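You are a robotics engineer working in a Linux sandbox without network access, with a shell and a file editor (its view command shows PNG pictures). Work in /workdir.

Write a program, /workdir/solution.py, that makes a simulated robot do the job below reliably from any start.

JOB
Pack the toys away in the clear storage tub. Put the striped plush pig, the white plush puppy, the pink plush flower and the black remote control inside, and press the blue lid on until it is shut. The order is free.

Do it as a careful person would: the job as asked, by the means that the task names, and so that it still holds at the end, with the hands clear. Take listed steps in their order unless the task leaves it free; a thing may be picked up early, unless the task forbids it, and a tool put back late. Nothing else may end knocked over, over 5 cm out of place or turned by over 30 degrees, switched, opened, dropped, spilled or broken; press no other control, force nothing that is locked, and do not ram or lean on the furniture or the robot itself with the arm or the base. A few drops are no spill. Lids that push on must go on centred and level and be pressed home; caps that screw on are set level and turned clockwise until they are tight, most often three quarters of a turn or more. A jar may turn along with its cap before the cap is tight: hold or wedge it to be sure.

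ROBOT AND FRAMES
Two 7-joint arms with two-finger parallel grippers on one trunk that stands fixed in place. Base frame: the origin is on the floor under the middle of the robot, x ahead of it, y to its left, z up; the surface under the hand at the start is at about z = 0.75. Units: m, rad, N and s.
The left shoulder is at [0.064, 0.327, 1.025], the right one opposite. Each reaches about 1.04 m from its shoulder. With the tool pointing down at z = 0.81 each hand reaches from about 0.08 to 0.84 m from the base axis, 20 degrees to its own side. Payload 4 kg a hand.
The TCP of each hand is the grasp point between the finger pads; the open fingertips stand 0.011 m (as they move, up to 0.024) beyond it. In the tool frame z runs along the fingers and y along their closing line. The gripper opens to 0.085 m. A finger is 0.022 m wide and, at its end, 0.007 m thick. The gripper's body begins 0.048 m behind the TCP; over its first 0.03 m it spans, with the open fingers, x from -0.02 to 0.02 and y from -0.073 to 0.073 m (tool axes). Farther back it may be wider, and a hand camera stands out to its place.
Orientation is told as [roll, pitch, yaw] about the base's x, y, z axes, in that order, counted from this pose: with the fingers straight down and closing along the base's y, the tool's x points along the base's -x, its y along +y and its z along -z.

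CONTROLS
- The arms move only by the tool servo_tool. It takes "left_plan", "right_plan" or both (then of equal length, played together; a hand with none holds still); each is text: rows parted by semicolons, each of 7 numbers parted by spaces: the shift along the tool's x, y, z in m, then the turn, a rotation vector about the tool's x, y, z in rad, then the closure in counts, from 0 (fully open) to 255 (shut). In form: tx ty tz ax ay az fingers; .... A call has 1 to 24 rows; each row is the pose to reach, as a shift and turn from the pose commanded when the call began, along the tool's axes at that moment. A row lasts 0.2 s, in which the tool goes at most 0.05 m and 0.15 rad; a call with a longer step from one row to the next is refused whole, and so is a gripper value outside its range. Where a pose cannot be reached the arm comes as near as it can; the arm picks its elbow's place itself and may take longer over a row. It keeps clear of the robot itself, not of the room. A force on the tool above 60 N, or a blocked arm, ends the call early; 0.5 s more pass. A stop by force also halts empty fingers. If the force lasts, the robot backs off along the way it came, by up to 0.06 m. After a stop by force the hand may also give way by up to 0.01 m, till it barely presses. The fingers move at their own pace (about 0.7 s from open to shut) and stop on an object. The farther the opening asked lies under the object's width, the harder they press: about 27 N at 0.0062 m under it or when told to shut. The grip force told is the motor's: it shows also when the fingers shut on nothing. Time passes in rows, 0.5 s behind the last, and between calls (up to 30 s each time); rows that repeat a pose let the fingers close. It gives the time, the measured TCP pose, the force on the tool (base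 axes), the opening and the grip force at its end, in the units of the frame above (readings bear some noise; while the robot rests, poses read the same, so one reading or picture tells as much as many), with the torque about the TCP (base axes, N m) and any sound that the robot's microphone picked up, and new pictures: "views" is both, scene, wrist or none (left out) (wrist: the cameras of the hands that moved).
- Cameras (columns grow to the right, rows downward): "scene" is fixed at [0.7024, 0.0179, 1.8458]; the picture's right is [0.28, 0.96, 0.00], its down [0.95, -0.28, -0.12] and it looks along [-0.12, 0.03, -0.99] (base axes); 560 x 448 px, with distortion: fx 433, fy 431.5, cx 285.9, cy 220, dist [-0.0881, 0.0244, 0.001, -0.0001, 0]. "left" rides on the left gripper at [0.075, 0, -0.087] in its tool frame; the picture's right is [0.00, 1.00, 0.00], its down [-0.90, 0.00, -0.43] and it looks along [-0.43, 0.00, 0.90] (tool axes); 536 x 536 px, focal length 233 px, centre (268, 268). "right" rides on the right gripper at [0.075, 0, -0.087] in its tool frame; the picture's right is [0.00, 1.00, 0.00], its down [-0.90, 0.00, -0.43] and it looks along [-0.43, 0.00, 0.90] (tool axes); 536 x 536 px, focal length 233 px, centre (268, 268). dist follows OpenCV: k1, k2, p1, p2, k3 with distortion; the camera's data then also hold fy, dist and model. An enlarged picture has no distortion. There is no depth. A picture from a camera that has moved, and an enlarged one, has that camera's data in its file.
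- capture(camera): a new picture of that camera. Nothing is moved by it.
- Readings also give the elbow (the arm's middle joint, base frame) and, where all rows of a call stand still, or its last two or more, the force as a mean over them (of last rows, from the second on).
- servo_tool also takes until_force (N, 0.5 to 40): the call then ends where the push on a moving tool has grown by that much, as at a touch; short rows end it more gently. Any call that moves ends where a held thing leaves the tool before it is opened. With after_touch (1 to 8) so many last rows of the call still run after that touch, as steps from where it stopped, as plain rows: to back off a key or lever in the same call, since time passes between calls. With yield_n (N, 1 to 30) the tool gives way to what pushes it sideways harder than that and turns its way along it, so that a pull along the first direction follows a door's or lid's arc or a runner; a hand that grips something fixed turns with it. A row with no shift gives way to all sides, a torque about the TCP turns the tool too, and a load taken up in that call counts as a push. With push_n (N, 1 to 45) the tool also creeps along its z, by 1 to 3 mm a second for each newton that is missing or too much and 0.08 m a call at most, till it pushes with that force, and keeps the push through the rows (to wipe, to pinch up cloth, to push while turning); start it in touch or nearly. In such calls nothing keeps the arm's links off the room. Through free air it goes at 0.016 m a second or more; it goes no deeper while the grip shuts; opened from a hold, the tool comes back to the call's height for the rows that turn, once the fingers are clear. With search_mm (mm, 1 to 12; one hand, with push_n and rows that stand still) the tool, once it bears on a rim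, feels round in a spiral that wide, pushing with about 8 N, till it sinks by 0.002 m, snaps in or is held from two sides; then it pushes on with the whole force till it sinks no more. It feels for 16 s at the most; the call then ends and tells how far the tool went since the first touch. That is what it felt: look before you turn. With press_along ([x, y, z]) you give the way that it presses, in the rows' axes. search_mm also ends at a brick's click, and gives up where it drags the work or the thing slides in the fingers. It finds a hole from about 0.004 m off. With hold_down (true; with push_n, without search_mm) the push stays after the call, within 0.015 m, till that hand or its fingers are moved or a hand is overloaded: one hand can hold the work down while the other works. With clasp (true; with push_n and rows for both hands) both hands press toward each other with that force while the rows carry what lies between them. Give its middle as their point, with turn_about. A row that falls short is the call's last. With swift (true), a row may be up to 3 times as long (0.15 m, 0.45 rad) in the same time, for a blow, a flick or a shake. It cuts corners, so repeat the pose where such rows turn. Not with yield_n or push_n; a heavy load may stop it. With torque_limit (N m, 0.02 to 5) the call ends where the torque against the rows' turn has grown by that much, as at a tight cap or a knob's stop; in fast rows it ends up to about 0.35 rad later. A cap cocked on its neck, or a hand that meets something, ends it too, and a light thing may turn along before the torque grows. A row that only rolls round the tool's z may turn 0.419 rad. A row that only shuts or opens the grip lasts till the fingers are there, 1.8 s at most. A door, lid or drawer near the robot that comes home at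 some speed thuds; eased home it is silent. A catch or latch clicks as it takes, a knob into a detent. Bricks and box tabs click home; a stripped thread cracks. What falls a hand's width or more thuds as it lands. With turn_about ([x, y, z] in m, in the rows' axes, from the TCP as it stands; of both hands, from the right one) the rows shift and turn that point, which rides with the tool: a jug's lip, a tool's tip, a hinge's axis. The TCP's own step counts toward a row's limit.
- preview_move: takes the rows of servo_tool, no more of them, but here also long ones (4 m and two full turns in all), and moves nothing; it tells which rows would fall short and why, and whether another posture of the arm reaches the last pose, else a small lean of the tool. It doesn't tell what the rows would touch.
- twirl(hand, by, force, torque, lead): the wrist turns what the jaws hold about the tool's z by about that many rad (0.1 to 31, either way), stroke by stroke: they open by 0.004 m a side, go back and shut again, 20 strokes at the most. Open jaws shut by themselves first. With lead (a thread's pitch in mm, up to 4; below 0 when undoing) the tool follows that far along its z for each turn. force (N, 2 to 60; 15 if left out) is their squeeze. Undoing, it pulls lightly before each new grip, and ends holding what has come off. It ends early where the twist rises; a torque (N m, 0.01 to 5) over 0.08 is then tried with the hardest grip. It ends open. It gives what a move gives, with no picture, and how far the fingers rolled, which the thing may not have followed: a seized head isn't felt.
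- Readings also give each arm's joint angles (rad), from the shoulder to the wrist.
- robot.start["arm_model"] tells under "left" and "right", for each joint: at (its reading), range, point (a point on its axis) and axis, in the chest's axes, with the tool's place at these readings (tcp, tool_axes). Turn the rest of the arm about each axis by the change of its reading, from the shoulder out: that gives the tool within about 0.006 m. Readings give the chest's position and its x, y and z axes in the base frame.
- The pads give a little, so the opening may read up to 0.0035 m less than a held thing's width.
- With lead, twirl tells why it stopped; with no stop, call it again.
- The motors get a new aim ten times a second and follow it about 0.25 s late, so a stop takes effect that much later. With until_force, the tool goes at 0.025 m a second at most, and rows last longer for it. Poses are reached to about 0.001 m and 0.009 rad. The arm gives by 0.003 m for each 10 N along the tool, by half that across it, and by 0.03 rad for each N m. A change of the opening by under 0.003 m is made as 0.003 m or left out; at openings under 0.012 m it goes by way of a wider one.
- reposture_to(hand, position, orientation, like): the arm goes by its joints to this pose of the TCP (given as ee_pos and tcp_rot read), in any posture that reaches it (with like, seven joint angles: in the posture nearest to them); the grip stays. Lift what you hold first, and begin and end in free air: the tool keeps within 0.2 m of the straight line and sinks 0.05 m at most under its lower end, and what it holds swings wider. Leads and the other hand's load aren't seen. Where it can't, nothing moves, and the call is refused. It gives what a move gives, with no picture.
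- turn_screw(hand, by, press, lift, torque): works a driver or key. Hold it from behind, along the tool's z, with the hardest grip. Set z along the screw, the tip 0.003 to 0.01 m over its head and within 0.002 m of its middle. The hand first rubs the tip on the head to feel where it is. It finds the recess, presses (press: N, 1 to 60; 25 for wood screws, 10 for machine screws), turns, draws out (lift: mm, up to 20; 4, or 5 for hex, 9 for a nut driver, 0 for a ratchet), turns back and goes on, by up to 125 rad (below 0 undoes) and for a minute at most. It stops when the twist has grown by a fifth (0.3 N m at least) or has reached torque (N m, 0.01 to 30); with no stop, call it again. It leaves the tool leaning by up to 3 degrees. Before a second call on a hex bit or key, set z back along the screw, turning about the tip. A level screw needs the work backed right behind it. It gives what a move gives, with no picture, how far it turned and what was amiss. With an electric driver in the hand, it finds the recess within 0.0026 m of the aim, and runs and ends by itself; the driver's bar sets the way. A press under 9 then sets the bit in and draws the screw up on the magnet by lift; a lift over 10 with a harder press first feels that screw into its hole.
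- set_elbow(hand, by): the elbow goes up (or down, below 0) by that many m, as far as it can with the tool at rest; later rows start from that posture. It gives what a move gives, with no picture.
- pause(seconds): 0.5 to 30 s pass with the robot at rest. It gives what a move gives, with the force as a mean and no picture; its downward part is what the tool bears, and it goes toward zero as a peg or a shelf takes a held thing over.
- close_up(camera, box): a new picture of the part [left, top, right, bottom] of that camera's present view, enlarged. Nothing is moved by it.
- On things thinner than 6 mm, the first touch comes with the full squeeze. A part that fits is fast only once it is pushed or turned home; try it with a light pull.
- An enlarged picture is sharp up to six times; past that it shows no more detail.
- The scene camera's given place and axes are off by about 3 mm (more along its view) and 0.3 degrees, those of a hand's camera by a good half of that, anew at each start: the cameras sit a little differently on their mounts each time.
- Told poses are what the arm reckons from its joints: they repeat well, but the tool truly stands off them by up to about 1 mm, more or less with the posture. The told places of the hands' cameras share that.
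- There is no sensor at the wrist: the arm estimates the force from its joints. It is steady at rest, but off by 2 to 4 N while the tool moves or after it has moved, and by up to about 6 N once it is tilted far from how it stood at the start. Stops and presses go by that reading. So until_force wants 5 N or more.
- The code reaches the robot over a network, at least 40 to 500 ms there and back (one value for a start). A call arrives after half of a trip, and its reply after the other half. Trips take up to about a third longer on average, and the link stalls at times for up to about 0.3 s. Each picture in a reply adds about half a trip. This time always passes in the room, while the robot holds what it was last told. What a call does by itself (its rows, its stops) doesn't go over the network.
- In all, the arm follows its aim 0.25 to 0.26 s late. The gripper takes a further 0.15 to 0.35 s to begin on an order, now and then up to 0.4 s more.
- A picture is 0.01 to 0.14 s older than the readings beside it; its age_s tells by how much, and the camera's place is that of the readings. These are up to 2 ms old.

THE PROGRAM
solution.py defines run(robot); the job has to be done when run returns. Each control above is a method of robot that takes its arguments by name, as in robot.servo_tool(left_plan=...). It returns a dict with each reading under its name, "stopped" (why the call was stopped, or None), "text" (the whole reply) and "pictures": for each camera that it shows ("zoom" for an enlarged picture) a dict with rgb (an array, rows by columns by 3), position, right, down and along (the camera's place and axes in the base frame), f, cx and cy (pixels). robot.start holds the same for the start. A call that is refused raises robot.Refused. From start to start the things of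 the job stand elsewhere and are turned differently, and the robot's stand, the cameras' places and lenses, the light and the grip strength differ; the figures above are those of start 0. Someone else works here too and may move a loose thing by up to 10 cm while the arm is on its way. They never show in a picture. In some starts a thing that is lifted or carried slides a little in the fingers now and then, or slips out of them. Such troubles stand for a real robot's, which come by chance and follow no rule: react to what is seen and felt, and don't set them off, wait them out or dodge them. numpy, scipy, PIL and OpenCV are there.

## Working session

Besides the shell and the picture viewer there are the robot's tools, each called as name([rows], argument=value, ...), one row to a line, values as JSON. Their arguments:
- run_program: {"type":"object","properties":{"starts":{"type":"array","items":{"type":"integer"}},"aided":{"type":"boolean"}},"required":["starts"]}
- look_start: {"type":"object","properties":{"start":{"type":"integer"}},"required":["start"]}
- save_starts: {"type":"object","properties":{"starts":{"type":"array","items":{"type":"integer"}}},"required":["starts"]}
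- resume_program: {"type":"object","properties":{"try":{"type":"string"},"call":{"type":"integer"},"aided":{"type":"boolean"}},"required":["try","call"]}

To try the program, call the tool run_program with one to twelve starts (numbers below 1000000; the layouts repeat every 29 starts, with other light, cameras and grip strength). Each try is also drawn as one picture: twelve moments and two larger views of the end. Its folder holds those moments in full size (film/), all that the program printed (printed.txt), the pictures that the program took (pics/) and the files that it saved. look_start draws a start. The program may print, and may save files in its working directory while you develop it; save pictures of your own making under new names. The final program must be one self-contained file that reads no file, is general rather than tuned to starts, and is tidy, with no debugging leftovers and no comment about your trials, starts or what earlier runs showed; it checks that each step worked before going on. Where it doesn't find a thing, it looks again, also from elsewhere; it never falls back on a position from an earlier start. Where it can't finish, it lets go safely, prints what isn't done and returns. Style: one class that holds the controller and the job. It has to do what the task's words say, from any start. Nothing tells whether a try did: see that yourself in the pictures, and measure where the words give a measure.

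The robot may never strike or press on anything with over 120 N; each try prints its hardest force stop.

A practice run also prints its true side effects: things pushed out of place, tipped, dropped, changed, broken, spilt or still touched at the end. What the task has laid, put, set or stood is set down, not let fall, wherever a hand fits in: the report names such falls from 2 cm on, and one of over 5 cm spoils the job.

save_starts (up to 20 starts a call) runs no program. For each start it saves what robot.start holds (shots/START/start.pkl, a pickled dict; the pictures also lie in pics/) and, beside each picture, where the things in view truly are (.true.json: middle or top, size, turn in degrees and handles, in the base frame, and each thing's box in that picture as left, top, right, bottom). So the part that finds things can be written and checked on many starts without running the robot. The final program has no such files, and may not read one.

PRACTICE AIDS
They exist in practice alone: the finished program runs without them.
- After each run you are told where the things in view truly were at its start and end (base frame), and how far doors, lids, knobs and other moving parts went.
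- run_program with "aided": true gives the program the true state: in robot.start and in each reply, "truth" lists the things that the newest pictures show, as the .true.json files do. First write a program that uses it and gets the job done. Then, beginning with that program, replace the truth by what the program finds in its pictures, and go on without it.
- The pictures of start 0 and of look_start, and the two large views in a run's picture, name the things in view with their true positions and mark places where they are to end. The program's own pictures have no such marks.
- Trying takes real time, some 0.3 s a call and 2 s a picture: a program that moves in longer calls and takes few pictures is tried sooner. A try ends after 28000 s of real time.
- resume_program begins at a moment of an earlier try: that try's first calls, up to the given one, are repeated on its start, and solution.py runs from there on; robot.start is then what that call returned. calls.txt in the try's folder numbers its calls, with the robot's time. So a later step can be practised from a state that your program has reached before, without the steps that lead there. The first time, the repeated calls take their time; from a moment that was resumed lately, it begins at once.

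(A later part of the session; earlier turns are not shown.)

```bash
cd /workdir; f=runs/035_start3/printed.txt; grep -n "==" $f | tr '\n' ' '; echo; awk '/== find_edges/,0' $f | grep -v "cand\|trace" | cut -c1-230 | head -100
```

```text
1:== survey [] 15:== pick ['remote'] 27:== stow ['remote', np.float64(0.7779)] 28:== find_tub [] 43:== pick ['flower'] 57:== stow ['flower', np.float64(0.7798)] 58:== find_tub [] 75:== pick ['pig'] 87:== stow ['pig', np.float64(0.7786)] 88:== find_tub [] 105:== pick ['puppy'] 119:== stow ['puppy', np.float64(0.7801)] 120:== find_tub [] 136:== find_tub [] 146:== find_edges [] 150:== drag_lid [] 186:== take_lid [] 199:== lay_lid [] 232:== slide_lid [] 253:== press_lid [] 
== find_edges []
[68] 164s repos r [0.4001, -0.2993, 1.0995] w 0.0851 F [-0.2, -1.4, 0.1] [0.1, -0.2, -0.0, 1.9, 0.0, 1.1, -0.1] 
[69] capture {'camera': 'right'} 
   -> [ 0.224 -0.452]
== drag_lid []
[70] 165s servo r [0.4001, -0.3003, 1.1] w 0.0851 F [-0.9, -1.5, -0.9]  
[71] 169s repos r [0.7317, -0.3074, 0.955] w 0.0851 F [-1.1, -1.0, 0.1] [0.0, 0.9, 0.0, 0.8, -0.0, 1.4, 0.0] 
[72] capture {'camera': 'right'} 
    take/turn [75.  0.] lay 54.0 bearing 49.0
[73] 172s servo r [0.7319, -0.3069, 0.9557] w 0.0 F [-1.1, -1.1, 0.2]  
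[74] 173s servo r [0.7449, -0.3112, 0.798] w 0.0 F [0.1, -1.1, -0.7]  
[75] 176s servo r [0.745, -0.3112, 0.7858] w 0.0 F [0.3, -0.2, 1.5]  ["stopped in row 7 (right hand): the force on the tool changed by as much as was asked; the commanded pose now lies on the row's line, as far "]
[76] 177s servo r [0.7463, -0.3108, 0.7857] w 0.0 F [-3.3, -0.3, 11.5]  
[77] 182s servo r [0.3542, -0.3853, 0.7856] w 0.0 F [1.9, 2.0, 12.1]  
    ~ lid [0.75, -0.31, 0.755] -> [0.366, -0.372, 0.755] yaw -75.0 tilt 0 top None
[78] 183s servo r [0.3509, -0.3855, 0.8204] w 0.0 F [-1.0, -0.3, -1.1]  
[79] 185s servo r [0.351, -0.3855, 0.8202] w 0.0851 F [-0.9, -0.2, -1.2]  
[80] 187s servo r [0.3392, -0.3859, 0.9706] w 0.0851 F [0.0, -0.2, 0.9]  
[81] 188s repos r [0.3375, -0.3845, 0.9559] w 0.0851 F [-0.4, -1.6, 1.1] [-0.3, -0.0, -0.1, 2.2, -0.0, 0.9, 0.0] 
[82] capture {'camera': 'right'} 
    take/turn [89.  0.] lay 54.0 bearing 49.0
[83] 191s servo r [0.3377, -0.3846, 0.9562] w 0.0 F [-0.4, -1.6, 1.1]  
[84] 192s servo r [0.3577, -0.3726, 0.7977] w 0.0 F [-0.5, -1.4, 2.0]  
[85] 194s servo r [0.3582, -0.3724, 0.7858] w 0.0 F [-0.3, -1.2, 2.5]  ["stopped in row 7 (right hand): the force on the tool changed by as much as was asked; the commanded pose now lies on the row's line, as far "]
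[86] 196s servo r [0.3581, -0.3724, 0.7857] w 0.0 F [-1.5, -1.3, 10.1]  
[87] 197s servo r [0.3538, -0.3841, 0.7857] w 0.0 F [1.9, 3.5, 9.6]  
    ~ lid [0.366, -0.372, 0.755] -> [0.359, -0.382, 0.755] yaw -70.0 tilt 0 top None
[88] 198s servo r [0.3517, -0.3855, 0.8222] w 0.0 F [-0.5, -0.4, -0.1]  
[89] 200s servo r [0.3518, -0.3856, 0.8223] w 0.0848 F [-0.4, -0.9, 0.1]  
[90] 202s servo r [0.3402, -0.3832, 0.9698] w 0.0848 F [0.0, -0.3, -1.3]  
[91] 203s repos r [0.3381, -0.3826, 0.9557] w 0.0848 F [0.2, -0.1, 1.5] [-0.4, -0.0, -0.2, 2.2, -0.0, 0.9, 0.0] 
[92] capture {'camera': 'right'} 
    take/turn [92.  0.] lay 51.0 bearing 49.0
== take_lid []
    take/turn [92.  0.] lay 51.0 bearing 49.0
[93] 212s repos r [0.3593, -0.5606, 0.9753] w 0.0848 F [1.1, -2.8, -1.4] [-1.4, 1.4, -0.8, 1.1, -0.3, 2.0, -2.6] 
[94] 214s servo r [0.3596, -0.5605, 0.7556] w 0.0399 F [1.4, -3.3, -0.5]  
[95] close_up {'camera': 'scene', 'box': [313, 295, 411, 393]} 
    watch lid [ 0.3612 -0.3786  0.347 ] err mm [3.2 3.4] -0.1 deg z 0.755 tilt 0 tub [0.6788 0.37   1.2023]
[96] 218s servo r [0.3576, -0.5001, 0.7556] w 0.0399 F [2.0, -4.5, -0.1]  
[97] 219s servo r [0.3576, -0.4999, 0.7558] w 0.0109 F [2.2, -3.9, -1.9]  
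[98] 220s servo r [0.3579, -0.4997, 0.7854] w 0.0106 F [2.3, -4.1, -3.3]  
    ~ lid [0.359, -0.382, 0.755] -> [0.358, -0.382, 0.771] yaw -70.0 tilt 7 top None
   -> True
== lay_lid []
[99] 222s servo r [0.387, -0.4005, 0.9058] w 0.0106 F [1.6, -3.0, -2.8]  
    ~ lid [0.358, -0.382, 0.771] -> [0.388, -0.283, 0.892] yaw -70.0 tilt 7 top None
[100] 224s servo r [0.5501, -0.2498, 0.9201] w 0.0106 F [-1.7, -3.0, -2.4]  
    ~ lid [0.388, -0.283, 0.892] -> [0.615, -0.152, 0.895] yaw -104.0 tilt 12 top None
[101] 227s servo r [0.5147, 0.0314, 0.9174] w 0.0106 F [-2.0, -1.1, -7.7]  ['the right upper arm leant on something, up to 90 N', 'hardest press of base, trunk or arm so far: 68 N', 'stops so far: 1', 'stopped in row 9 (right hand
    ~ lid [0.615, -0.152, 0.895] -> [0.598, 0.116, 0.884] yaw -116.0 tilt 17 top None
[102] 228s servo r [0.5208, 0.0449, 0.9155] w 0.0106 F [-1.3, -2.3, -3.2]  ['the right upper arm leant on something, up to 48 N', 'hardest press of base, trunk or arm so far: 68 N', 'stops so far: 2', 'stopped in row 2 (right hand
    ~ lid [0.598, 0.116, 0.884] -> [0.605, 0.129, 0.882] yaw -116.0 tilt 17 top None
[103] 229s servo r [0.5361, 0.0423, 0.9162] w 0.0106 F [-0.6, -3.4, -3.1]  ['the right upper arm leant on something, up to 59 N', 'hardest press of base, trunk or arm so far: 68 N', 'stops so far: 3', 'stopped in row 3 (right hand
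    ~ lid [0.605, 0.129, 0.882] -> [0.624, 0.123, 0.884] yaw -118.0 tilt 17 top None
[104] close_up {'camera': 'scene', 'box': [173, 109, 280, 216]} 
    watch lid [0.6162 0.1177 1.0887] err mm [-7.8 -6.3] 0.4 deg z 0.884 tilt 17 tub [0.6788 0.37   1.2023]
[105] 231s servo r [0.5525, 0.0404, 0.9165] w 0.0106 F [-0.1, -2.3, -2.3]  ['the right upper arm leant on something, up to 63 N', 'hardest press of base, trunk or arm so far: 68 N', 'stops so far: 4', 'stopped in row 3 (right hand
    ~ lid [0.624, 0.123, 0.884] -> [0.642, 0.12, 0.885] yaw -120.0 tilt 17 top None
[106] close_up {'camera': 'scene', 'box': [174, 111, 280, 217]} 
    watch lid [0.6408 0.1151 1.0824] err mm [-0.2 -3.9] 2.0 deg z 0.883 tilt 17 tub [0.6788 0.37   1.2023]
[107] 232s servo r [0.563, 0.0366, 0.9161] w 0.0106 F [-1.9, -2.1, -3.3]  ['the right upper arm leant on something, up to 62 N', 'hardest press of base, trunk or arm so far: 68 N', 'stops so far: 5', 'stopped in row 3 (right hand)
    ~ lid [0.642, 0.12, 0.885] -> [0.655, 0.113, 0.884] yaw -122.0 tilt 17 top None
[108] close_up {'camera': 'scene', 'box': [174, 111, 280, 217]} 
    watch lid [0.6539 0.1079 1.0558] err mm [-2.1 -2.1] 2.5 deg z 0.886 tilt 17 tub [0.6788 0.37   1.2023]
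[109] 234s servo r [0.5641, 0.0399, 0.9135] w 0.0106 F [-3.1, -2.7, -8.3]  ['the right upper arm leant on something, up to 65 N', 'hardest press of base, trunk or arm so far: 68 N', 'stops so far: 6', 'stopped in row 3 (right hand
    ~ lid [0.655, 0.113, 0.884] -> [0.656, 0.116, 0.88] yaw -122.0 tilt 18 top None
[110] 236s servo r [0.5631, 0.0415, 0.9137] w 0.03 F [-1.3, -1.6, -2.1]  ['the right upper arm leant on something, up to 27 N', 'hardest press of base, trunk or arm so far: 68 N', 'stops so far: 6']
    ~ lid [0.656, 0.116, 0.88] -> [0.647, 0.111, 0.829] yaw -118.0 tilt 40 top None
[111] 238s servo r [0.551, 0.0021, 0.9141] w 0.03 F [-0.5, -2.0, -2.4]  ['hardest press of base, trunk or arm so far: 68 N', 'stops so far: 6']
    ~ lid [0.647, 0.111, 0.829] -> [0.633, 0.078, 0.832] yaw -114.0 tilt 39 top None
== slide_lid []
[112] 239s servo r [0.552, 0.0014, 0.9141] w 0.0069 F [-1.2, -1.4, -1.8]  ['hardest press of base, trunk or arm so far: 68 N', 'stops so far: 6']
    ~ lid [0.633, 0.078, 0.832] -> [0.644, 0.067, 0.839] yaw -122.0 tilt 43 top None
    ~ plant [0.633, 0.084, 0.781] -> [0.629, 0.078, 0.781] yaw -118.0 tilt 88 top None
[113] 244s servo r [0.5684, 0.0411, 0.9073] w 0.0069 F [-1.4, -1.6, -0.6]  ['the right upper arm leant on something, up to 62 N', 'hardest press of base, trunk or arm so far: 68 N', 'stops so far: 7', 'stopped in row 16 (right han
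    ~ lid [0.644, 0.067, 0.839] -> [0.663, 0.104, 0.833] yaw -124.0 tilt 43 top None
[114] close_up {'camera': 'scene', 'box': [172, 104, 277, 209]} 
    watch lid None  tub [0.6788 0.37   1.2023]
[115] 246s servo r [0.5734, 0.0469, 0.9071] w 0.0069 F [-2.2, -3.9, -1.1]  ['hardest press of base, trunk or arm so far: 68 N', 'stops so far: 7']
    ~ lid [0.663, 0.104, 0.833] -> [0.668, 0.11, 0.833] yaw -124.0 tilt 43 top None
[116] 247s servo r [0.553, 0.0243, 0.9074] w 0.0069 F [-0.7, -1.9, -1.9]  ['hardest press of base, trunk or arm so far: 68 N', 'stops so far: 7']
    ~ lid [0.668, 0.11, 0.833] -> [0.647, 0.088, 0.833] yaw -124.0 tilt 43 top None
[117] 248s servo r [0.553, 0.0251, 0.9702] w 0.0063 F [-0.8, -3.8, -1.8]  ['hardest press of base, trunk or arm so far: 68 N', 'stops so far: 7']
    ~ lid [0.647, 0.088, 0.833] -> [0.636, 0.069, 0.876] yaw -125.0 tilt 58 top None
[118] close_up {'camera': 'scene', 'box': [172, 104, 277, 209]} 
    watch lid None  tub [0.6788 0.37   1.2023]
[119] reposture_to REFUSED it found no way there; nothing moved
[120] 255s servo r [0.1999, -0.649, 1.0986] w 0.004 F [-0.9, -1.1, -0.6]  ['hardest press of base, trunk or arm so far: 68 N', 'stops so far: 7']
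    ~ lid [0.636, 0.069, 0.876] -> [0.295, -0.584, 1.051] yaw -162.0 tilt 168 top None
== press_lid []
[121] 259s repos l [0.673, 0.3689, 0.9844] w 0.0607 F [0.5, -0.2, -0.6] [-0.1, 0.7, 0.0, 1.0, -0.0, 1.3, 0.0] ['hardest press of base, trunk or arm so far: 68 N', 'stops so far: 7']
[122] 261s servo l [0.6729, 0.3694, 0.9847] w 0.0 F [0.5, -0.1, -0.5]  ['hardest press of base, trunk or arm so far: 68 N', 'stops so far: 7']
[123] 262s servo l [0.6767, 0.3701, 0.9052] w 0.0 F [0.2, -1.5, -0.7]  ['hardest press of base, trunk or arm so far: 68 N', 'stops so far: 7']
[124] 266s servo l [0.6766, 0.3701, 0.8692] w 0.0 F [0.4, -0.6, -1.5]  ['hardest press of base, trunk or arm so far: 68 N', 'stops so far: 7']
[125] 268s servo l [0.6767, 0.3694, 0.8424] w 0.0 F [-0.1, -0.4, 1.0]  ['hardest press of base, trunk or arm so far: 68 N', 'stops so far: 7']
    ~ puppy [0.695, 0.381, 0.811] -> [0.694, 0.38, 0.806] yaw None tilt None top 0.843
[126] 270s servo l [0.6768, 0.3691, 0.8162] w 0.0 F [0.0, -0.1, 2.8]  ['hardest press of base, trunk or arm so far: 68 N', 'stops so far: 7']
    ~ remote [0.664, 0.328, 0.764] -> [0.66, 0.318, 0.764] yaw 152.0 tilt 0 top None
    ~ pig [0.693, 0.329, 0.802] -> [0.696, 0.322, 0.8] yaw None tilt None top 0.83
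```

View /workdir/runs/035_start3/film.png

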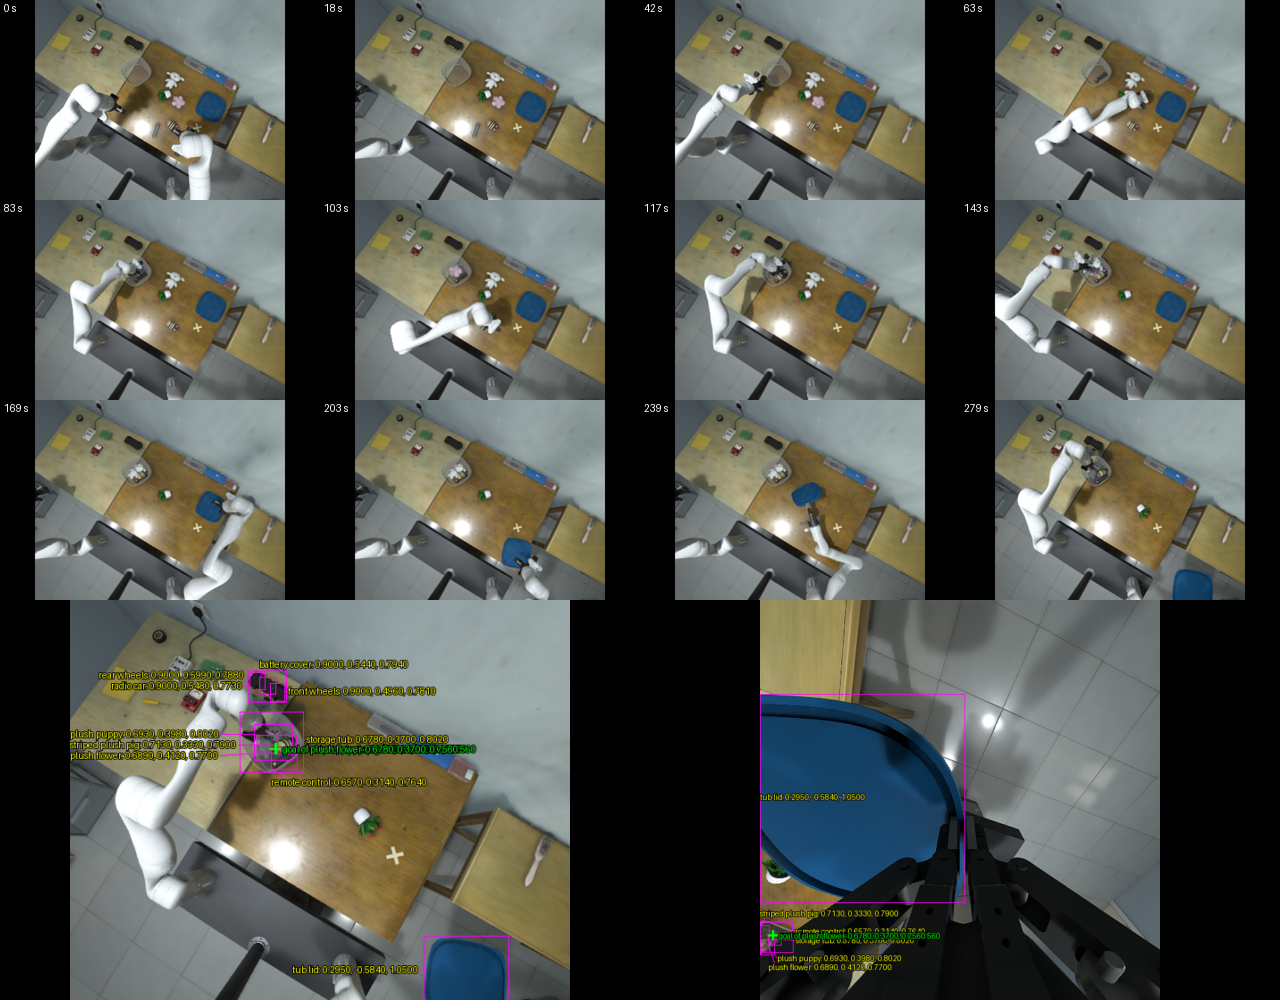

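```bash
cd /workdir; for s in 1 2; do f=runs/035_start$s/printed.txt; echo "---- $s"; awk '/== find_edges/,/== slide_lid/' $f | grep -v "cand\|trace\|close_up\|capture" | sed 's/the force on the tool changed.*//' | cut -c1-170 | grep -v "servo r.*w 0.08" ; done
```

```text
---- 1
== find_edges []
[68] 161s repos r [0.4, -0.2999, 1.0997] w 0.0852 F [0.4, -3.3, -0.4] [0.1, -0.2, -0.0, 1.9, 0.0, 1.1, -0.1] 
   -> [ 0.228 -0.448]
== drag_lid []
[71] 166s repos r [0.733, -0.3187, 0.9557] w 0.0852 F [-1.5, -0.6, 1.0] [0.0, 0.9, 0.0, 0.7, -0.0, 1.4, 0.0] 
    take/turn [ 89. -33.] lay 10.0 bearing 45.0
[73] 168s servo r [0.7329, -0.3185, 0.9559] w 0.0 F [-1.3, -0.5, 1.0]  
[74] 170s servo r [0.7504, -0.3077, 0.7989] w 0.0 F [-0.5, -1.3, 1.0]  
[75] 172s servo r [0.7507, -0.3081, 0.7856] w 0.0 F [-1.7, -1.6, -0.2]  ["stopped in row 8 (right hand): 
[76] 173s servo r [0.751, -0.3078, 0.7853] w 0.0 F [-6.3, -2.0, 11.6]  
[77] 178s servo r [0.3603, -0.3859, 0.7857] w 0.0 F [6.3, -1.6, 10.7]  
    ~ lid [0.75, -0.31, 0.755] -> [0.363, -0.377, 0.755] yaw -73.0 tilt 0 top None
[78] 179s servo r [0.356, -0.3862, 0.8203] w 0.0 F [-1.3, -0.2, -0.5]  
[81] 185s repos r [0.3414, -0.3821, 0.9552] w 0.0852 F [-1.0, -1.8, -0.6] [-0.3, 0.0, -0.1, 2.2, -0.0, 0.9, 0.0] 
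    take/turn [64.  0.] lay 43.0 bearing 45.0
== take_lid []
    take/turn [64.  0.] lay 43.0 bearing 45.0
[83] 195s repos r [0.278, -0.5453, 0.9749] w 0.0852 F [2.6, 1.6, 0.4] [-1.5, 1.0, -0.1, 1.7, 2.5, -1.9, 1.2] 
[84] 198s servo r [0.2798, -0.5451, 0.7561] w 0.0396 F [3.4, 0.8, 0.2]  
    watch lid [ 0.3572 -0.3768  0.2899] err mm [-2.8 -0.8] -0.4 deg z 0.755 tilt 0 tub [0.7279 0.3418 1.4887]
[86] 202s servo r [0.3047, -0.4904, 0.7553] w 0.0396 F [0.9, 0.5, 1.3]  
[87] 203s servo r [0.3049, -0.4904, 0.7558] w 0.0108 F [1.7, 0.9, 4.3]  
[88] 205s servo r [0.3046, -0.4899, 0.7859] w 0.0104 F [1.9, 1.3, 0.2]  
    ~ lid [0.363, -0.377, 0.755] -> [0.36, -0.376, 0.782] yaw -73.0 tilt 2 top None
   -> True
== lay_lid []
[89] 206s servo r [0.3338, -0.3892, 0.9059] w 0.0108 F [1.5, 0.4, -0.1]  
    ~ lid [0.36, -0.376, 0.782] -> [0.39, -0.277, 0.876] yaw -73.0 tilt 14 top None
[90] 209s servo r [0.5497, -0.2506, 0.9202] w 0.0108 F [1.1, 1.1, 1.3]  
    ~ lid [0.39, -0.277, 0.876] -> [0.618, -0.145, 0.89] yaw -79.0 tilt 14 top None
[91] 212s servo r [0.501, 0.1313, 0.9215] w 0.0108 F [2.9, 0.5, 0.5]  
    ~ lid [0.618, -0.145, 0.89] -> [0.594, 0.217, 0.892] yaw -94.0 tilt 13 top None
[92] 214s servo r [0.6105, 0.2336, 0.9046] w 0.0108 F [2.5, -1.1, 1.5]  
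    ~ lid [0.594, 0.217, 0.892] -> [0.704, 0.318, 0.876] yaw -94.0 tilt 13 top None
[93] 216s servo r [0.6104, 0.233, 0.8698] w 0.0108 F [2.8, 3.2, 2.6]  
    ~ lid [0.704, 0.318, 0.876] -> [0.707, 0.319, 0.862] yaw -96.0 tilt 4 top None
    watch lid [0.7082 0.3157 1.4652] err mm [ 1.2 -3.3] -0.1 deg z 0.862 tilt 4 tub [0.7279 0.3418 1.4887]
[95] 217s servo r [0.6121, 0.2357, 0.8587] w 0.0108 F [3.2, 0.6, 5.7]  
    ~ lid [0.707, 0.319, 0.862] -> [0.709, 0.323, 0.859] yaw -95.0 tilt 0 top None
    watch lid [0.7081 0.3236 1.4839] err mm [-0.9  0.6] 0.0 deg z 0.859 tilt 0 tub [0.7279 0.3418 1.4887]
[97] 218s servo r [0.6093, 0.2337, 0.8574] w 0.0108 F [4.9, 2.7, 5.7]  
    ~ lid [0.709, 0.323, 0.859] -> [0.705, 0.323, 0.859] yaw -94.0 tilt 1 top None
    watch lid [0.7043 0.3232 1.5004] err mm [0.3 1.2] -0.0 deg z 0.859 tilt 1 tub [0.7279 0.3418 1.4887]
[99] 219s servo r [0.6083, 0.2336, 0.8554] w 0.0112 F [3.4, 2.0, 7.0]  
[100] 222s servo r [0.6084, 0.2336, 0.8562] w 0.03 F [3.2, 1.2, 0.7]  
[101] 223s servo r [0.5783, 0.2042, 0.8523] w 0.03 F [4.8, 2.6, -0.4]  
== slide_lid []
---- 2
== find_edges []
[80] 201s repos r [0.3996, -0.2997, 1.0998] w 0.085 F [1.0, -1.3, 0.5] [0.1, -0.2, -0.0, 1.9, 0.0, 1.1, -0.1] 
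   -> [ 0.228 -0.446]
== drag_lid []
[83] 207s repos r [0.726, -0.3162, 0.9559] w 0.085 F [-2.2, -0.9, 0.5] [0.0, 0.9, 0.0, 0.8, -0.0, 1.4, 0.0] 
    take/turn [61.  0.] lay 64.0 bearing 49.0
[85] 210s servo r [0.7261, -0.3163, 0.956] w 0.0 F [-2.2, -0.9, 0.6]  
[86] 212s servo r [0.7467, -0.306, 0.7982] w 0.0 F [-0.6, -0.5, 0.0]  
[87] 214s servo r [0.747, -0.306, 0.7862] w 0.0 F [0.2, -0.7, 2.4]  ["stopped in row 7 (right hand): 
[88] 216s servo r [0.7474, -0.306, 0.7862] w 0.0 F [-1.9, -0.8, 11.5]  
[89] 221s servo r [0.3592, -0.3791, 0.786] w 0.0 F [4.0, 1.8, 11.7]  
    ~ lid [0.75, -0.31, 0.755] -> [0.368, -0.373, 0.755] yaw -75.0 tilt 0 top None
[90] 222s servo r [0.3549, -0.3792, 0.8204] w 0.0 F [0.6, -0.3, 0.6]  
    ~ lid [0.368, -0.373, 0.755] -> [0.364, -0.373, 0.755] yaw -75.0 tilt 0 top None
[93] 228s repos r [0.3417, -0.3785, 0.9557] w 0.085 F [-0.3, -0.5, 1.5] [-0.3, -0.0, -0.1, 2.2, -0.0, 0.9, 0.0] 
    take/turn [76.  0.] lay 64.0 bearing 49.0
== take_lid []
    take/turn [76.  0.] lay 64.0 bearing 49.0
[95] 237s repos r [0.3171, -0.5478, 0.9754] w 0.085 F [2.1, 1.4, 2.6] [-1.5, 1.1, -0.4, 1.5, -0.5, 1.9, -2.2] 
[96] 239s servo r [0.3193, -0.547, 0.7558] w 0.0402 F [2.2, 0.9, 3.5]  
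    watch lid [ 0.3601 -0.3714  0.2632] err mm [-3.9  1.6] 0.1 deg z 0.755 tilt 0 tub [0.6099 0.295  0.0555]
[98] 243s servo r [0.3326, -0.4893, 0.7553] w 0.0402 F [0.7, -1.1, 1.9]  
[99] 244s servo r [0.3325, -0.4894, 0.7556] w 0.0105 F [1.3, -0.9, 4.1]  
[100] 246s servo r [0.3323, -0.4894, 0.7851] w 0.0105 F [1.0, -1.3, 0.6]  
    ~ lid [0.364, -0.373, 0.755] -> [0.364, -0.373, 0.781] yaw -75.0 tilt 2 top None
   -> True
== lay_lid []
[101] 248s servo r [0.3619, -0.3887, 0.9052] w 0.0105 F [1.9, -0.1, 0.6]  
    ~ lid [0.364, -0.373, 0.781] -> [0.394, -0.272, 0.901] yaw -75.0 tilt 2 top None
[102] 250s servo r [0.5504, -0.2505, 0.9198] w 0.0105 F [1.5, -1.0, 0.0]  
    ~ lid [0.394, -0.272, 0.901] -> [0.597, -0.139, 0.916] yaw -82.0 tilt 2 top None
[103] 252s servo r [0.4758, 0.0215, 0.9205] w 0.0105 F [2.8, -1.7, 1.9]  
    ~ lid [0.597, -0.139, 0.916] -> [0.53, 0.129, 0.917] yaw -86.0 tilt 2 top None
[104] 254s servo r [0.5432, 0.1567, 0.906] w 0.0105 F [0.7, -0.3, 1.0]  
    ~ lid [0.53, 0.129, 0.917] -> [0.599, 0.264, 0.902] yaw -87.0 tilt 2 top None
[105] 256s servo r [0.5416, 0.156, 0.8695] w 0.0105 F [1.1, 2.1, 1.7]  
    ~ lid [0.599, 0.264, 0.902] -> [0.597, 0.263, 0.865] yaw -87.0 tilt 2 top None
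    watch lid [0.5941 0.258  0.0558] err mm [-2.9 -5. ] 0.2 deg z 0.865 tilt 2 tub [0.6099 0.295  0.0555]
[107] 258s servo r [0.5455, 0.1659, 0.8589] w 0.0105 F [1.6, -1.4, 5.3]  
    ~ lid [0.597, 0.263, 0.865] -> [0.6, 0.274, 0.859] yaw -86.0 tilt 0 top None
    watch lid [0.5974 0.2719 0.0568] err mm [-2.6 -2.1] -0.7 deg z 0.859 tilt 0 tub [0.6099 0.295  0.0555]
[109] 260s servo r [0.5442, 0.1645, 0.8591] w 0.0105 F [2.8, 2.3, 6.1]  
    watch lid [0.5968 0.2697 0.0541] err mm [-2.2 -1.3] 0.1 deg z 0.859 tilt 0 tub [0.6099 0.295  0.0555]
[111] 262s servo r [0.5437, 0.1611, 0.8564] w 0.0109 F [2.2, 3.6, 8.5]  
    ~ lid [0.6, 0.274, 0.859] -> [0.599, 0.268, 0.859] yaw -87.0 tilt 1 top None
[112] 265s servo r [0.5434, 0.1608, 0.8576] w 0.0304 F [1.9, 0.0, 1.6]  ["right hand out of reach, approached as far as the arm can: row 1 (row 1: the arm can't take that
[113] 267s servo r [0.5255, 0.1213, 0.8492] w 0.0304 F [1.6, 1.7, 2.7]  
== slide_lid []
```

```bash
cd /workdir; f=runs/035_start4/printed.txt; grep -n "tub\b.*err\|== \|~ tub" $f | cut -c1-170 | head -60; ls runs/035_start4/pics | tr '\n' ' '
```

```text
1:== survey []
5:    cand tub 0.65[0.594 0.481 0.419] 0.37[0.375 0.106 0.   ] err mm [-1. -1.] -1.0 deg
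6:    trace tub 0.54 [0.5948 0.4805 0.4332] err mm [-0.2 -1.5] -0.2 deg
15:== pick ['remote']
27:== stow ['remote', np.float64(0.7774)]
28:== find_tub []
32:    cand tub 0.55[0.595 0.482 0.419] 0.22[0.573 0.54  0.   ] err mm [-0.2  0.5] -1.0 deg
33:    trace tub 0.57 [0.5938 0.4818 0.4325] err mm [-1.2 -0.2] -0.2 deg
43:== pick ['flower']
57:== stow ['flower', np.float64(0.78)]
58:== find_tub []
62:    cand tub 0.64[0.594 0.484 0.419] 0.25[0.582 0.518 0.419] err mm [-1.2  0.8] 0.0 deg
63:    trace tub 0.67 [0.5936 0.4831 0.4225] err mm [-1.4  0.1] 0.2 deg
75:== pick ['pig']
87:== stow ['pig', np.float64(0.7795)]
88:== find_tub []
92:    cand tub 0.49[0.594 0.483 0.419] 0.26[0.64  0.493 0.105] err mm [-1.4  0.1] 0.0 deg
93:    trace tub 0.53 [0.5932 0.4831 0.4134] err mm [-1.8  0.1] -0.3 deg
105:== pick ['puppy']
119:== stow ['puppy', np.float64(0.7768)]
120:== find_tub []
124:    cand tub 0.39[0.591 0.481 0.419] 0.28[0.587 0.461 0.942] err mm [-3.8 -1.9] 0.0 deg
125:    trace tub 0.41 [0.5925 0.4821 0.4318] err mm [-2.5 -0.9] 0.7 deg
126:== survey []
130:    cand tub 0.61[0.594 0.481 0.419] 0.39[0.375 0.106 0.   ] err mm [-1. -2.] 0.0 deg
131:    trace tub 0.54 [0.5944 0.4815 0.4264] err mm [-0.6 -1.5] 0.4 deg
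140:    cand tub 0.61[0.594 0.481 0.419] 0.39[0.375 0.106 0.   ] err mm [-1. -2.] 0.0 deg
141:    trace tub 0.54 [0.5944 0.4815 0.4264] err mm [-0.6 -1.5] 0.4 deg
145:    cand tub 0.40[0.59  0.481 0.419] 0.27[0.588 0.463 0.942] err mm [-4.6 -1.5] 0.0 deg
146:    trace tub 0.40 [0.5928 0.4821 0.4455] err mm [-2.2 -0.9] 1.5 deg
150:    cand tub 0.18[0.35  0.13  0.105] 0.17[0.344 0.094 0.524] err mm [-245.3 -353.1] -18.0 deg
154:    cand tub 0.51[0.594 0.481 0.419] 0.28[0.603 0.283 0.419] err mm [-1. -2.] 0.0 deg
155:    trace tub 0.45 [0.5949 0.4811 0.4283] err mm [-0.1 -1.9] 0.5 deg
161:    cand tub 0.41[0.591 0.481 0.419] 0.27[0.593 0.453 1.257] err mm [-4.1 -1.9] 0.0 deg
162:    trace tub 0.40 [0.5931 0.4817 0.4563] err mm [-1.9 -1.3] 2.1 deg
166:    cand tub 0.42[0.592 0.478 0.419] 0.25[0.608 0.446 0.419] err mm [-3.2 -4.6] 0.0 deg
167:    trace tub 0.52 [0.593  0.4808 0.4335] err mm [-2.  -2.2] 0.8 deg
171:    cand tub 0.40[0.591 0.481 0.419] 0.27[0.589 0.463 0.942] err mm [-4.  -2.2] 0.0 deg
172:    trace tub 0.41 [0.5929 0.4823 0.4278] err mm [-2.1 -0.7] 0.5 deg
175:    cand tub 0.30[ 0.486 -0.155  1.152] 0.27[ 0.408 -0.131  0.   ] err mm [-109. -638.] 42.0 deg
180:    cand tub 0.24[ 0.428 -0.11   0.942] 0.22[ 0.422 -0.158  0.942] err mm [-167.3 -592.5] 30.0 deg
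181:    trace tub 0.39 [ 0.4273 -0.1149  1.0544] err mm [-167.7 -597.9] 36.4 deg
185:    cand tub 0.18[0.75  0.052 1.047] 0.18[ 0.672 -0.074  0.942] err mm [ 155. -431.] 36.0 deg
191:    cand tub 0.19[ 0.607 -0.032  1.466] 0.19[ 0.605 -0.018  0.105] err mm [  12.3 -515. ] -30.0 deg
192:    trace tub 0.37 [ 0.6082 -0.0329  1.4845] err mm [  13.2 -515.9] -28.9 deg
000_left.json 000_left.png 000_right.json 000_right.png 000_scene.json 000_scene.png 005_scene.json 005_scene.png 009_left.json 009_left.png 017_left.json 017_left.png 030_left.json 030_left.png 038_left.json 038_left.png 051_left.json 051_left.png 059_left.json 059_left.png 071_left.json 071_left.png 078_left.json 078_left.png 081_scene.json 081_scene.png 083_left.json 083_left.png 086_left.json 086_left.png 088_left.json 088_left.png 092_left.json 092_left.png 094_left.json 094_left.png 096_left.json 096_left.png 099_right.json 099_right.png 102_left.json 102_left.png 105_left.json 105_left.png 109_left.json 109_left.png 
```

```bash
cd /workdir; f=runs/035_start2/printed.txt; awk '/== find_edges/{exit} {print}' $f | grep -v "trace\|capture\|cand tub\|cand plant" | sed 's/the force on the tool changed.*//' | cut -c1-190 | head -130
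```

```text
== survey []
[1] 8s repos r [0.1999, -0.6505, 1.0998] w 0.085 F [1.7, -0.5, 0.1] [-1.1, 0.1, 0.1, 1.6, -0.0, 1.5, -0.0] 
[2] 17s repos l [0.1998, 0.7002, 1.1] w 0.085 F [1.5, 0.4, 0.6] [-1.2, 0.2, 0.0, 1.5, -0.0, 1.5, 0.0] 
    cand lid 0.63[ 0.741 -0.314  0.   ] 0.15[ 0.747 -0.269  1.466] 
    cand remote 0.32[0.396 0.355 3.142] 0.23[0.369 0.358 3.142] err mm [  0. -10.] -178.0 deg
    cand flower 0.62[ 0.639 -0.056  0.628] 0.17[ 0.984 -0.371  0.105] err mm [-3. -7.]
    cand pig 0.40[ 0.441 -0.11   4.538] 0.15[ 0.567 -0.551  1.571] err mm [-9. -6.]
    cand puppy 0.53[0.78  0.073 0.   ] 0.17[ 0.594 -0.512  3.491] err mm [-10.  -8.]
== pick ['remote']
[4] 21s servo l [0.1999, 0.7002, 1.1] w 0.085 F [1.5, 0.5, 0.6]  
    plan [0.396  0.355  0.7717] head -0.00 lean 0.15 roll 0.00 gap 0.022
[5] 25s repos l [0.3746, 0.3544, 0.9412] w 0.085 F [0.3, 0.2, 0.1] [-0.2, 0.1, -0.1, 2.2, -0.0, 0.7, 0.1] 
    cand remote 0.32[0.394 0.365 0.   ] 0.16[0.37  0.365 3.142] err mm [-2.  0.] 2.0 deg
    plan [0.394  0.365  0.7717] head 0.00 lean 0.15 roll 0.00 gap 0.020
[7] 27s servo l [0.3876, 0.3656, 0.8167] w 0.0651 F [-0.1, 0.3, 0.0]  
    ~ remote [0.396, 0.365, 0.761] -> [0.382, 0.382, 0.762] yaw -1.0 tilt 0 top None
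[8] 30s servo l [0.393, 0.3653, 0.785] w 0.0655 F [-2.6, -1.9, 3.9]  ["stopped in row 10 (left hand): 
    ~ remote [0.382, 0.382, 0.762] -> [0.356, 0.417, 0.761] yaw 5.0 tilt 0 top None
[9] 33s servo l [0.3921, 0.3656, 0.7903] w 0.0 F [-0.6, 0.4, 0.1]  
[10] 34s servo l [0.392, 0.3656, 0.7945] w 0.0 F [0.3, -0.4, -0.1]  
[11] 36s servo l [0.3923, 0.3656, 0.794] w 0.0655 F [0.3, 0.6, 1.5]  
[12] 39s servo l [0.3708, 0.3648, 0.9701] w 0.0655 F [-0.3, -0.5, -0.3]  
== pick ['remote']
[13] 40s servo l [0.3709, 0.3648, 0.9699] w 0.085 F [0.3, 0.1, -0.4]  
    plan [0.394  0.365  0.7717] head 0.00 lean 0.15 roll 0.00 gap 0.020
[14] 42s repos l [0.373, 0.3646, 0.9411] w 0.085 F [0.0, -0.3, 1.4] [-0.1, 0.1, 0.0, 2.2, -0.0, 0.7, 0.1] 
    cand remote 0.31[0.352 0.415 0.175] 0.16[0.322 0.413 0.   ] err mm [-4. -1.] 5.0 deg
    plan [0.352  0.415  0.7708] head 0.17 lean 0.05 roll 0.00 gap 0.073
    plan [0.352  0.415  0.7708] head 0.17 lean 0.05 roll 0.00 gap 0.073
[16] 44s servo l [0.3695, 0.3651, 0.9707] w 0.085 F [-0.1, -0.6, 0.2]  
[17] 45s repos l [0.3449, 0.4144, 0.9411] w 0.085 F [-0.3, -0.3, 0.6] [-0.2, 0.1, 0.1, 2.2, -0.0, 0.9, 0.1] 
    cand remote 0.32[0.354 0.419 0.   ] 0.21[0.328 0.417 3.142] err mm [-2.  3.] -5.0 deg
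    plan [0.354  0.419  0.7708] head 0.00 lean 0.05 roll 0.00 gap 0.066
[19] 48s servo l [0.3528, 0.4188, 0.8156] w 0.0651 F [1.8, 0.4, 0.4]  
[20] 50s servo l [0.3535, 0.419, 0.7706] w 0.0651 F [-0.4, -1.0, 1.1]  
[21] 53s servo l [0.3534, 0.4191, 0.7763] w 0.0312 F [-0.3, 0.6, 0.8]  
[22] 56s servo l [0.3443, 0.4183, 0.9905] w 0.0312 F [-0.7, -0.2, 0.1]  
    ~ remote [0.356, 0.417, 0.761] -> [0.346, 0.418, 0.976] yaw 1.0 tilt 0 top None
== stow ['remote', np.float64(0.7763)]
== find_tub []
[23] 58s repos l [0.4466, 0.3078, 0.9994] w 0.0312 F [-1.0, 2.1, -0.9] [-0.2, -0.0, -0.2, 2.2, -0.0, 0.6, 0.1] 
    ~ remote [0.346, 0.418, 0.976] -> [0.454, 0.307, 0.986] yaw -3.0 tilt 23 top None
[25] 61s servo l [0.6107, 0.2645, 0.9616] w 0.0312 F [-0.6, -1.0, -1.9]  
    ~ remote [0.454, 0.307, 0.986] -> [0.612, 0.262, 0.947] yaw 4.0 tilt 11 top None
[26] 64s servo l [0.6121, 0.2574, 0.8995] w 0.0312 F [1.2, -0.5, 0.6]  
    ~ remote [0.612, 0.262, 0.947] -> [0.614, 0.254, 0.885] yaw 5.0 tilt 12 top None
[27] 69s servo l [0.613, 0.2574, 0.7818] w 0.0312 F [0.0, 0.8, 3.5]  
    ~ remote [0.614, 0.254, 0.885] -> [0.615, 0.254, 0.767] yaw 5.0 tilt 12 top None
[28] 71s servo l [0.613, 0.2575, 0.7808] w 0.0421 F [1.1, 0.3, 0.2]  
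[29] 73s servo l [0.6096, 0.2669, 0.8293] w 0.0421 F [-0.1, -0.2, 0.3]  
[30] 75s servo l [0.6024, 0.2886, 0.97] w 0.0421 F [0.9, -0.1, -0.7]  
== pick ['flower']
[31] 76s servo l [0.6027, 0.2886, 0.9704] w 0.0846 F [1.3, -0.1, 0.3]  
    plan [ 0.6487 -0.0631  0.7664] head -0.63 lean 0.25 roll 0.00 gap 0.018
[32] 80s repos l [0.621, -0.0433, 0.9365] w 0.0846 F [-0.2, -0.1, -0.1] [0.6, 0.8, -0.0, 1.1, 0.0, 1.0, 0.0] 
    cand flower 0.41[ 0.643 -0.05   0.628] 0.11[ 0.649 -0.072  0.   ] err mm [ 1. -1.]
    plan [ 0.6527 -0.0571  0.7664] head -0.63 lean 0.25 roll 0.00 gap 0.015
[34] 82s servo l [0.6437, -0.0497, 0.8099] w 0.0846 F [0.3, 0.4, -1.3]  
[35] 85s servo l [0.653, -0.0576, 0.7675] w 0.085 F [-0.5, 1.0, 1.4]  
[36] 91s servo l [0.6528, -0.0571, 0.7785] w 0.0133 F [0.5, 0.6, -0.3]  
    ~ flower [0.642, -0.049, 0.768] -> [0.64, -0.044, 0.779] yaw None tilt None top 0.805
[37] 93s servo l [0.6195, -0.0328, 0.9899] w 0.0133 F [-0.5, 0.0, 0.3]  
    ~ flower [0.64, -0.044, 0.779] -> [0.607, -0.02, 0.989] yaw None tilt None top 1.015
== stow ['flower', np.float64(0.7785)]
== find_tub []
[38] 97s repos l [0.4502, 0.3062, 1.0] w 0.0129 F [-0.1, 0.1, 0.4] [0.1, -0.0, 0.1, 2.2, -0.0, 0.6, 0.0] 
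    ~ flower [0.607, -0.02, 0.989] -> [0.433, 0.31, 0.996] yaw None tilt None top 1.024
[40] 100s servo l [0.6156, 0.3104, 0.96] w 0.0129 F [0.4, 0.3, -1.0]  
    ~ flower [0.433, 0.31, 0.996] -> [0.598, 0.312, 0.96] yaw None tilt None top 0.987
[41] 101s servo l [0.6202, 0.3155, 0.9009] w 0.0129 F [-0.2, 1.1, 0.4]  
    ~ flower [0.598, 0.312, 0.96] -> [0.602, 0.317, 0.901] yaw None tilt None top 0.928
[42] 107s servo l [0.6209, 0.3148, 0.7886] w 0.0129 F [0.3, -0.1, 1.9]  
    ~ flower [0.602, 0.317, 0.901] -> [0.603, 0.317, 0.788] yaw None tilt None top 0.815
[43] 109s servo l [0.6211, 0.3147, 0.7889] w 0.0784 F [-1.4, 0.0, 0.1]  
    ~ remote [0.615, 0.254, 0.767] -> [0.614, 0.247, 0.764] yaw 3.0 tilt 0 top None
    ~ flower [0.603, 0.317, 0.788] -> [0.608, 0.322, 0.771] yaw None tilt None top 0.79
[44] 111s servo l [0.6092, 0.3067, 0.8372] w 0.0784 F [-0.1, 1.4, 0.5]  
[45] 113s servo l [0.5849, 0.2918, 0.9704] w 0.0784 F [-1.4, -1.2, 0.3]  
== pick ['pig']
[46] 115s servo l [0.5851, 0.2919, 0.9701] w 0.085 F [-1.1, -1.6, 0.2]  
    plan [ 0.441  -0.11    0.7664] head -1.75 lean 0.25 roll 0.00 gap 0.149
[47] 120s repos l [0.447, -0.0757, 0.9362] w 0.085 F [-0.9, 1.3, -0.2] [0.6, 0.6, -0.1, 1.4, -0.2, 1.0, 1.1] 
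    cand pig 0.27[ 0.453 -0.1    4.538] 0.05[ 0.457 -0.072  1.396] err mm [3. 4.]
    plan [ 0.453  -0.1     0.7664] head -1.75 lean 0.25 roll 0.00 gap 0.135
[49] 122s servo l [0.4561, -0.0898, 0.8102] w 0.085 F [1.7, -0.3, 0.0]  
[50] 125s servo l [0.4527, -0.0993, 0.7661] w 0.085 F [1.3, 1.1, 0.1]  
[51] 130s servo l [0.4525, -0.0996, 0.7788] w 0.0144 F [-1.7, 0.0, 2.2]  
[52] 133s servo l [0.4584, -0.0603, 0.9889] w 0.014 F [-0.3, 0.2, 0.8]  
    ~ pig [0.45, -0.104, 0.776] -> [0.458, -0.066, 0.984] yaw None tilt None top 1.017
== stow ['pig', np.float64(0.7788)]
== find_tub []
[53] 138s repos l [0.4513, 0.3058, 0.9992] w 0.014 F [-0.8, 0.7, 1.0] [0.1, -0.0, 0.1, 2.2, -0.0, 0.6, 0.0] 
    ~ pig [0.458, -0.066, 0.984] -> [0.458, 0.305, 0.996] yaw None tilt None top 1.028
[55] 140s servo l [0.5766, 0.2594, 0.9602] w 0.014 F [-0.3, -0.7, -0.7]  
    ~ pig [0.458, 0.305, 0.996] -> [0.583, 0.259, 0.955] yaw None tilt None top 0.987
[56] 142s servo l [0.5849, 0.2541, 0.9008] w 0.014 F [-1.1, 0.7, -0.1]  
    ~ pig [0.583, 0.259, 0.955] -> [0.591, 0.254, 0.896] yaw None tilt None top 0.928
[57] 147s servo l [0.5848, 0.2532, 0.8102] w 0.014 F [-0.1, -0.1, 0.8]  
    ~ pig [0.591, 0.254, 0.896] -> [0.591, 0.253, 0.805] yaw None tilt None top 0.837
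[58] 149s servo l [0.5849, 0.2528, 0.8102] w 0.0616 F [0.0, -0.7, 1.1]  
    ~ pig [0.591, 0.253, 0.805] -> [0.588, 0.25, 0.803] yaw None tilt None top 0.831
[59] 152s servo l [0.5723, 0.2643, 0.8561] w 0.0616 F [0.1, 0.8, -0.6]  
[60] 153s servo l [0.5489, 0.2839, 0.9711] w 0.0616 F [0.0, -0.6, 0.1]  
== pick ['puppy']
[61] 155s servo l [0.5492, 0.2836, 0.9708] w 0.085 F [-0.4, -0.7, 0.6]  
    plan [0.752  0.073  0.7671] head 0.00 lean 0.35 roll 0.00 gap 0.007
[62] 158s repos l [0.704, 0.0723, 0.9369] w 0.085 F [0.5, -0.5, 0.8] [0.5, 0.8, 0.1, 1.1, 0.1, 0.9, -0.5] 
    cand puppy 0.33[0.786 0.079 0.   ] 0.07[0.708 0.087 0.349] err mm [-4. -2.]
    plan [0.758  0.079  0.7671] head 0.00 lean 0.35 roll 0.00 gap 0.009
[64] 161s servo l [0.7418, 0.0792, 0.8086] w 0.085 F [0.0, -1.1, 0.3]  
[65] 164s servo l [0.7584, 0.0786, 0.7687] w 0.085 F [-1.1, 1.4, -0.6]  
[66] 168s servo l [0.7592, 0.0786, 0.7803] w 0.0133 F [0.1, 1.5, 2.2]  
    ~ puppy [0.79, 0.081, 0.768] -> [0.798, 0.076, 0.768] yaw None tilt None top 0.795
[67] 171s servo l [0.7043, 0.079, 0.989] w 0.0129 F [0.7, -0.9, -1.4]  
    ~ puppy [0.798, 0.076, 0.768] -> [0.743, 0.074, 0.97] yaw None tilt None top 0.997
== stow ['puppy', np.float64(0.7803)]
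== find_tub []
[68] 175s repos l [0.451, 0.3057, 0.9998] w 0.0129 F [0.4, 0.1, 0.3] [0.1, -0.0, 0.1, 2.1, -0.0, 0.6, 0.0] 
    ~ puppy [0.743, 0.074, 0.97] -> [0.491, 0.298, 0.984] yaw None tilt None top 1.009
[70] 178s servo l [0.5754, 0.3129, 0.9618] w 0.0129 F [-1.0, -0.2, -0.9]  
    ~ puppy [0.491, 0.298, 0.984] -> [0.616, 0.31, 0.947] yaw None tilt None top 0.972
[71] 179s servo l [0.5896, 0.3146, 0.8993] w 0.0129 F [-1.1, 0.3, 0.1]  
    ~ puppy [0.616, 0.31, 0.947] -> [0.63, 0.312, 0.885] yaw None tilt None top 0.91
[72] 183s servo l [0.5878, 0.3146, 0.8213] w 0.0129 F [-0.5, 0.2, 1.1]  
    ~ puppy [0.63, 0.312, 0.885] -> [0.629, 0.312, 0.806] yaw None tilt None top 0.831
[73] 185s servo l [0.588, 0.3146, 0.8215] w 0.0612 F [-0.8, 0.2, 1.3]  
    ~ pig [0.588, 0.25, 0.803] -> [0.588, 0.244, 0.802] yaw None tilt None top 0.829
    ~ puppy [0.629, 0.312, 0.806] -> [0.629, 0.313, 0.802] yaw None tilt None top 0.825
[74] 188s servo l [0.5671, 0.3129, 0.8657] w 0.0608 F [-0.6, -0.3, 0.5]  
    ~ puppy [0.629, 0.313, 0.802] -> [0.63, 0.307, 0.8] yaw None tilt None top 0.824
```

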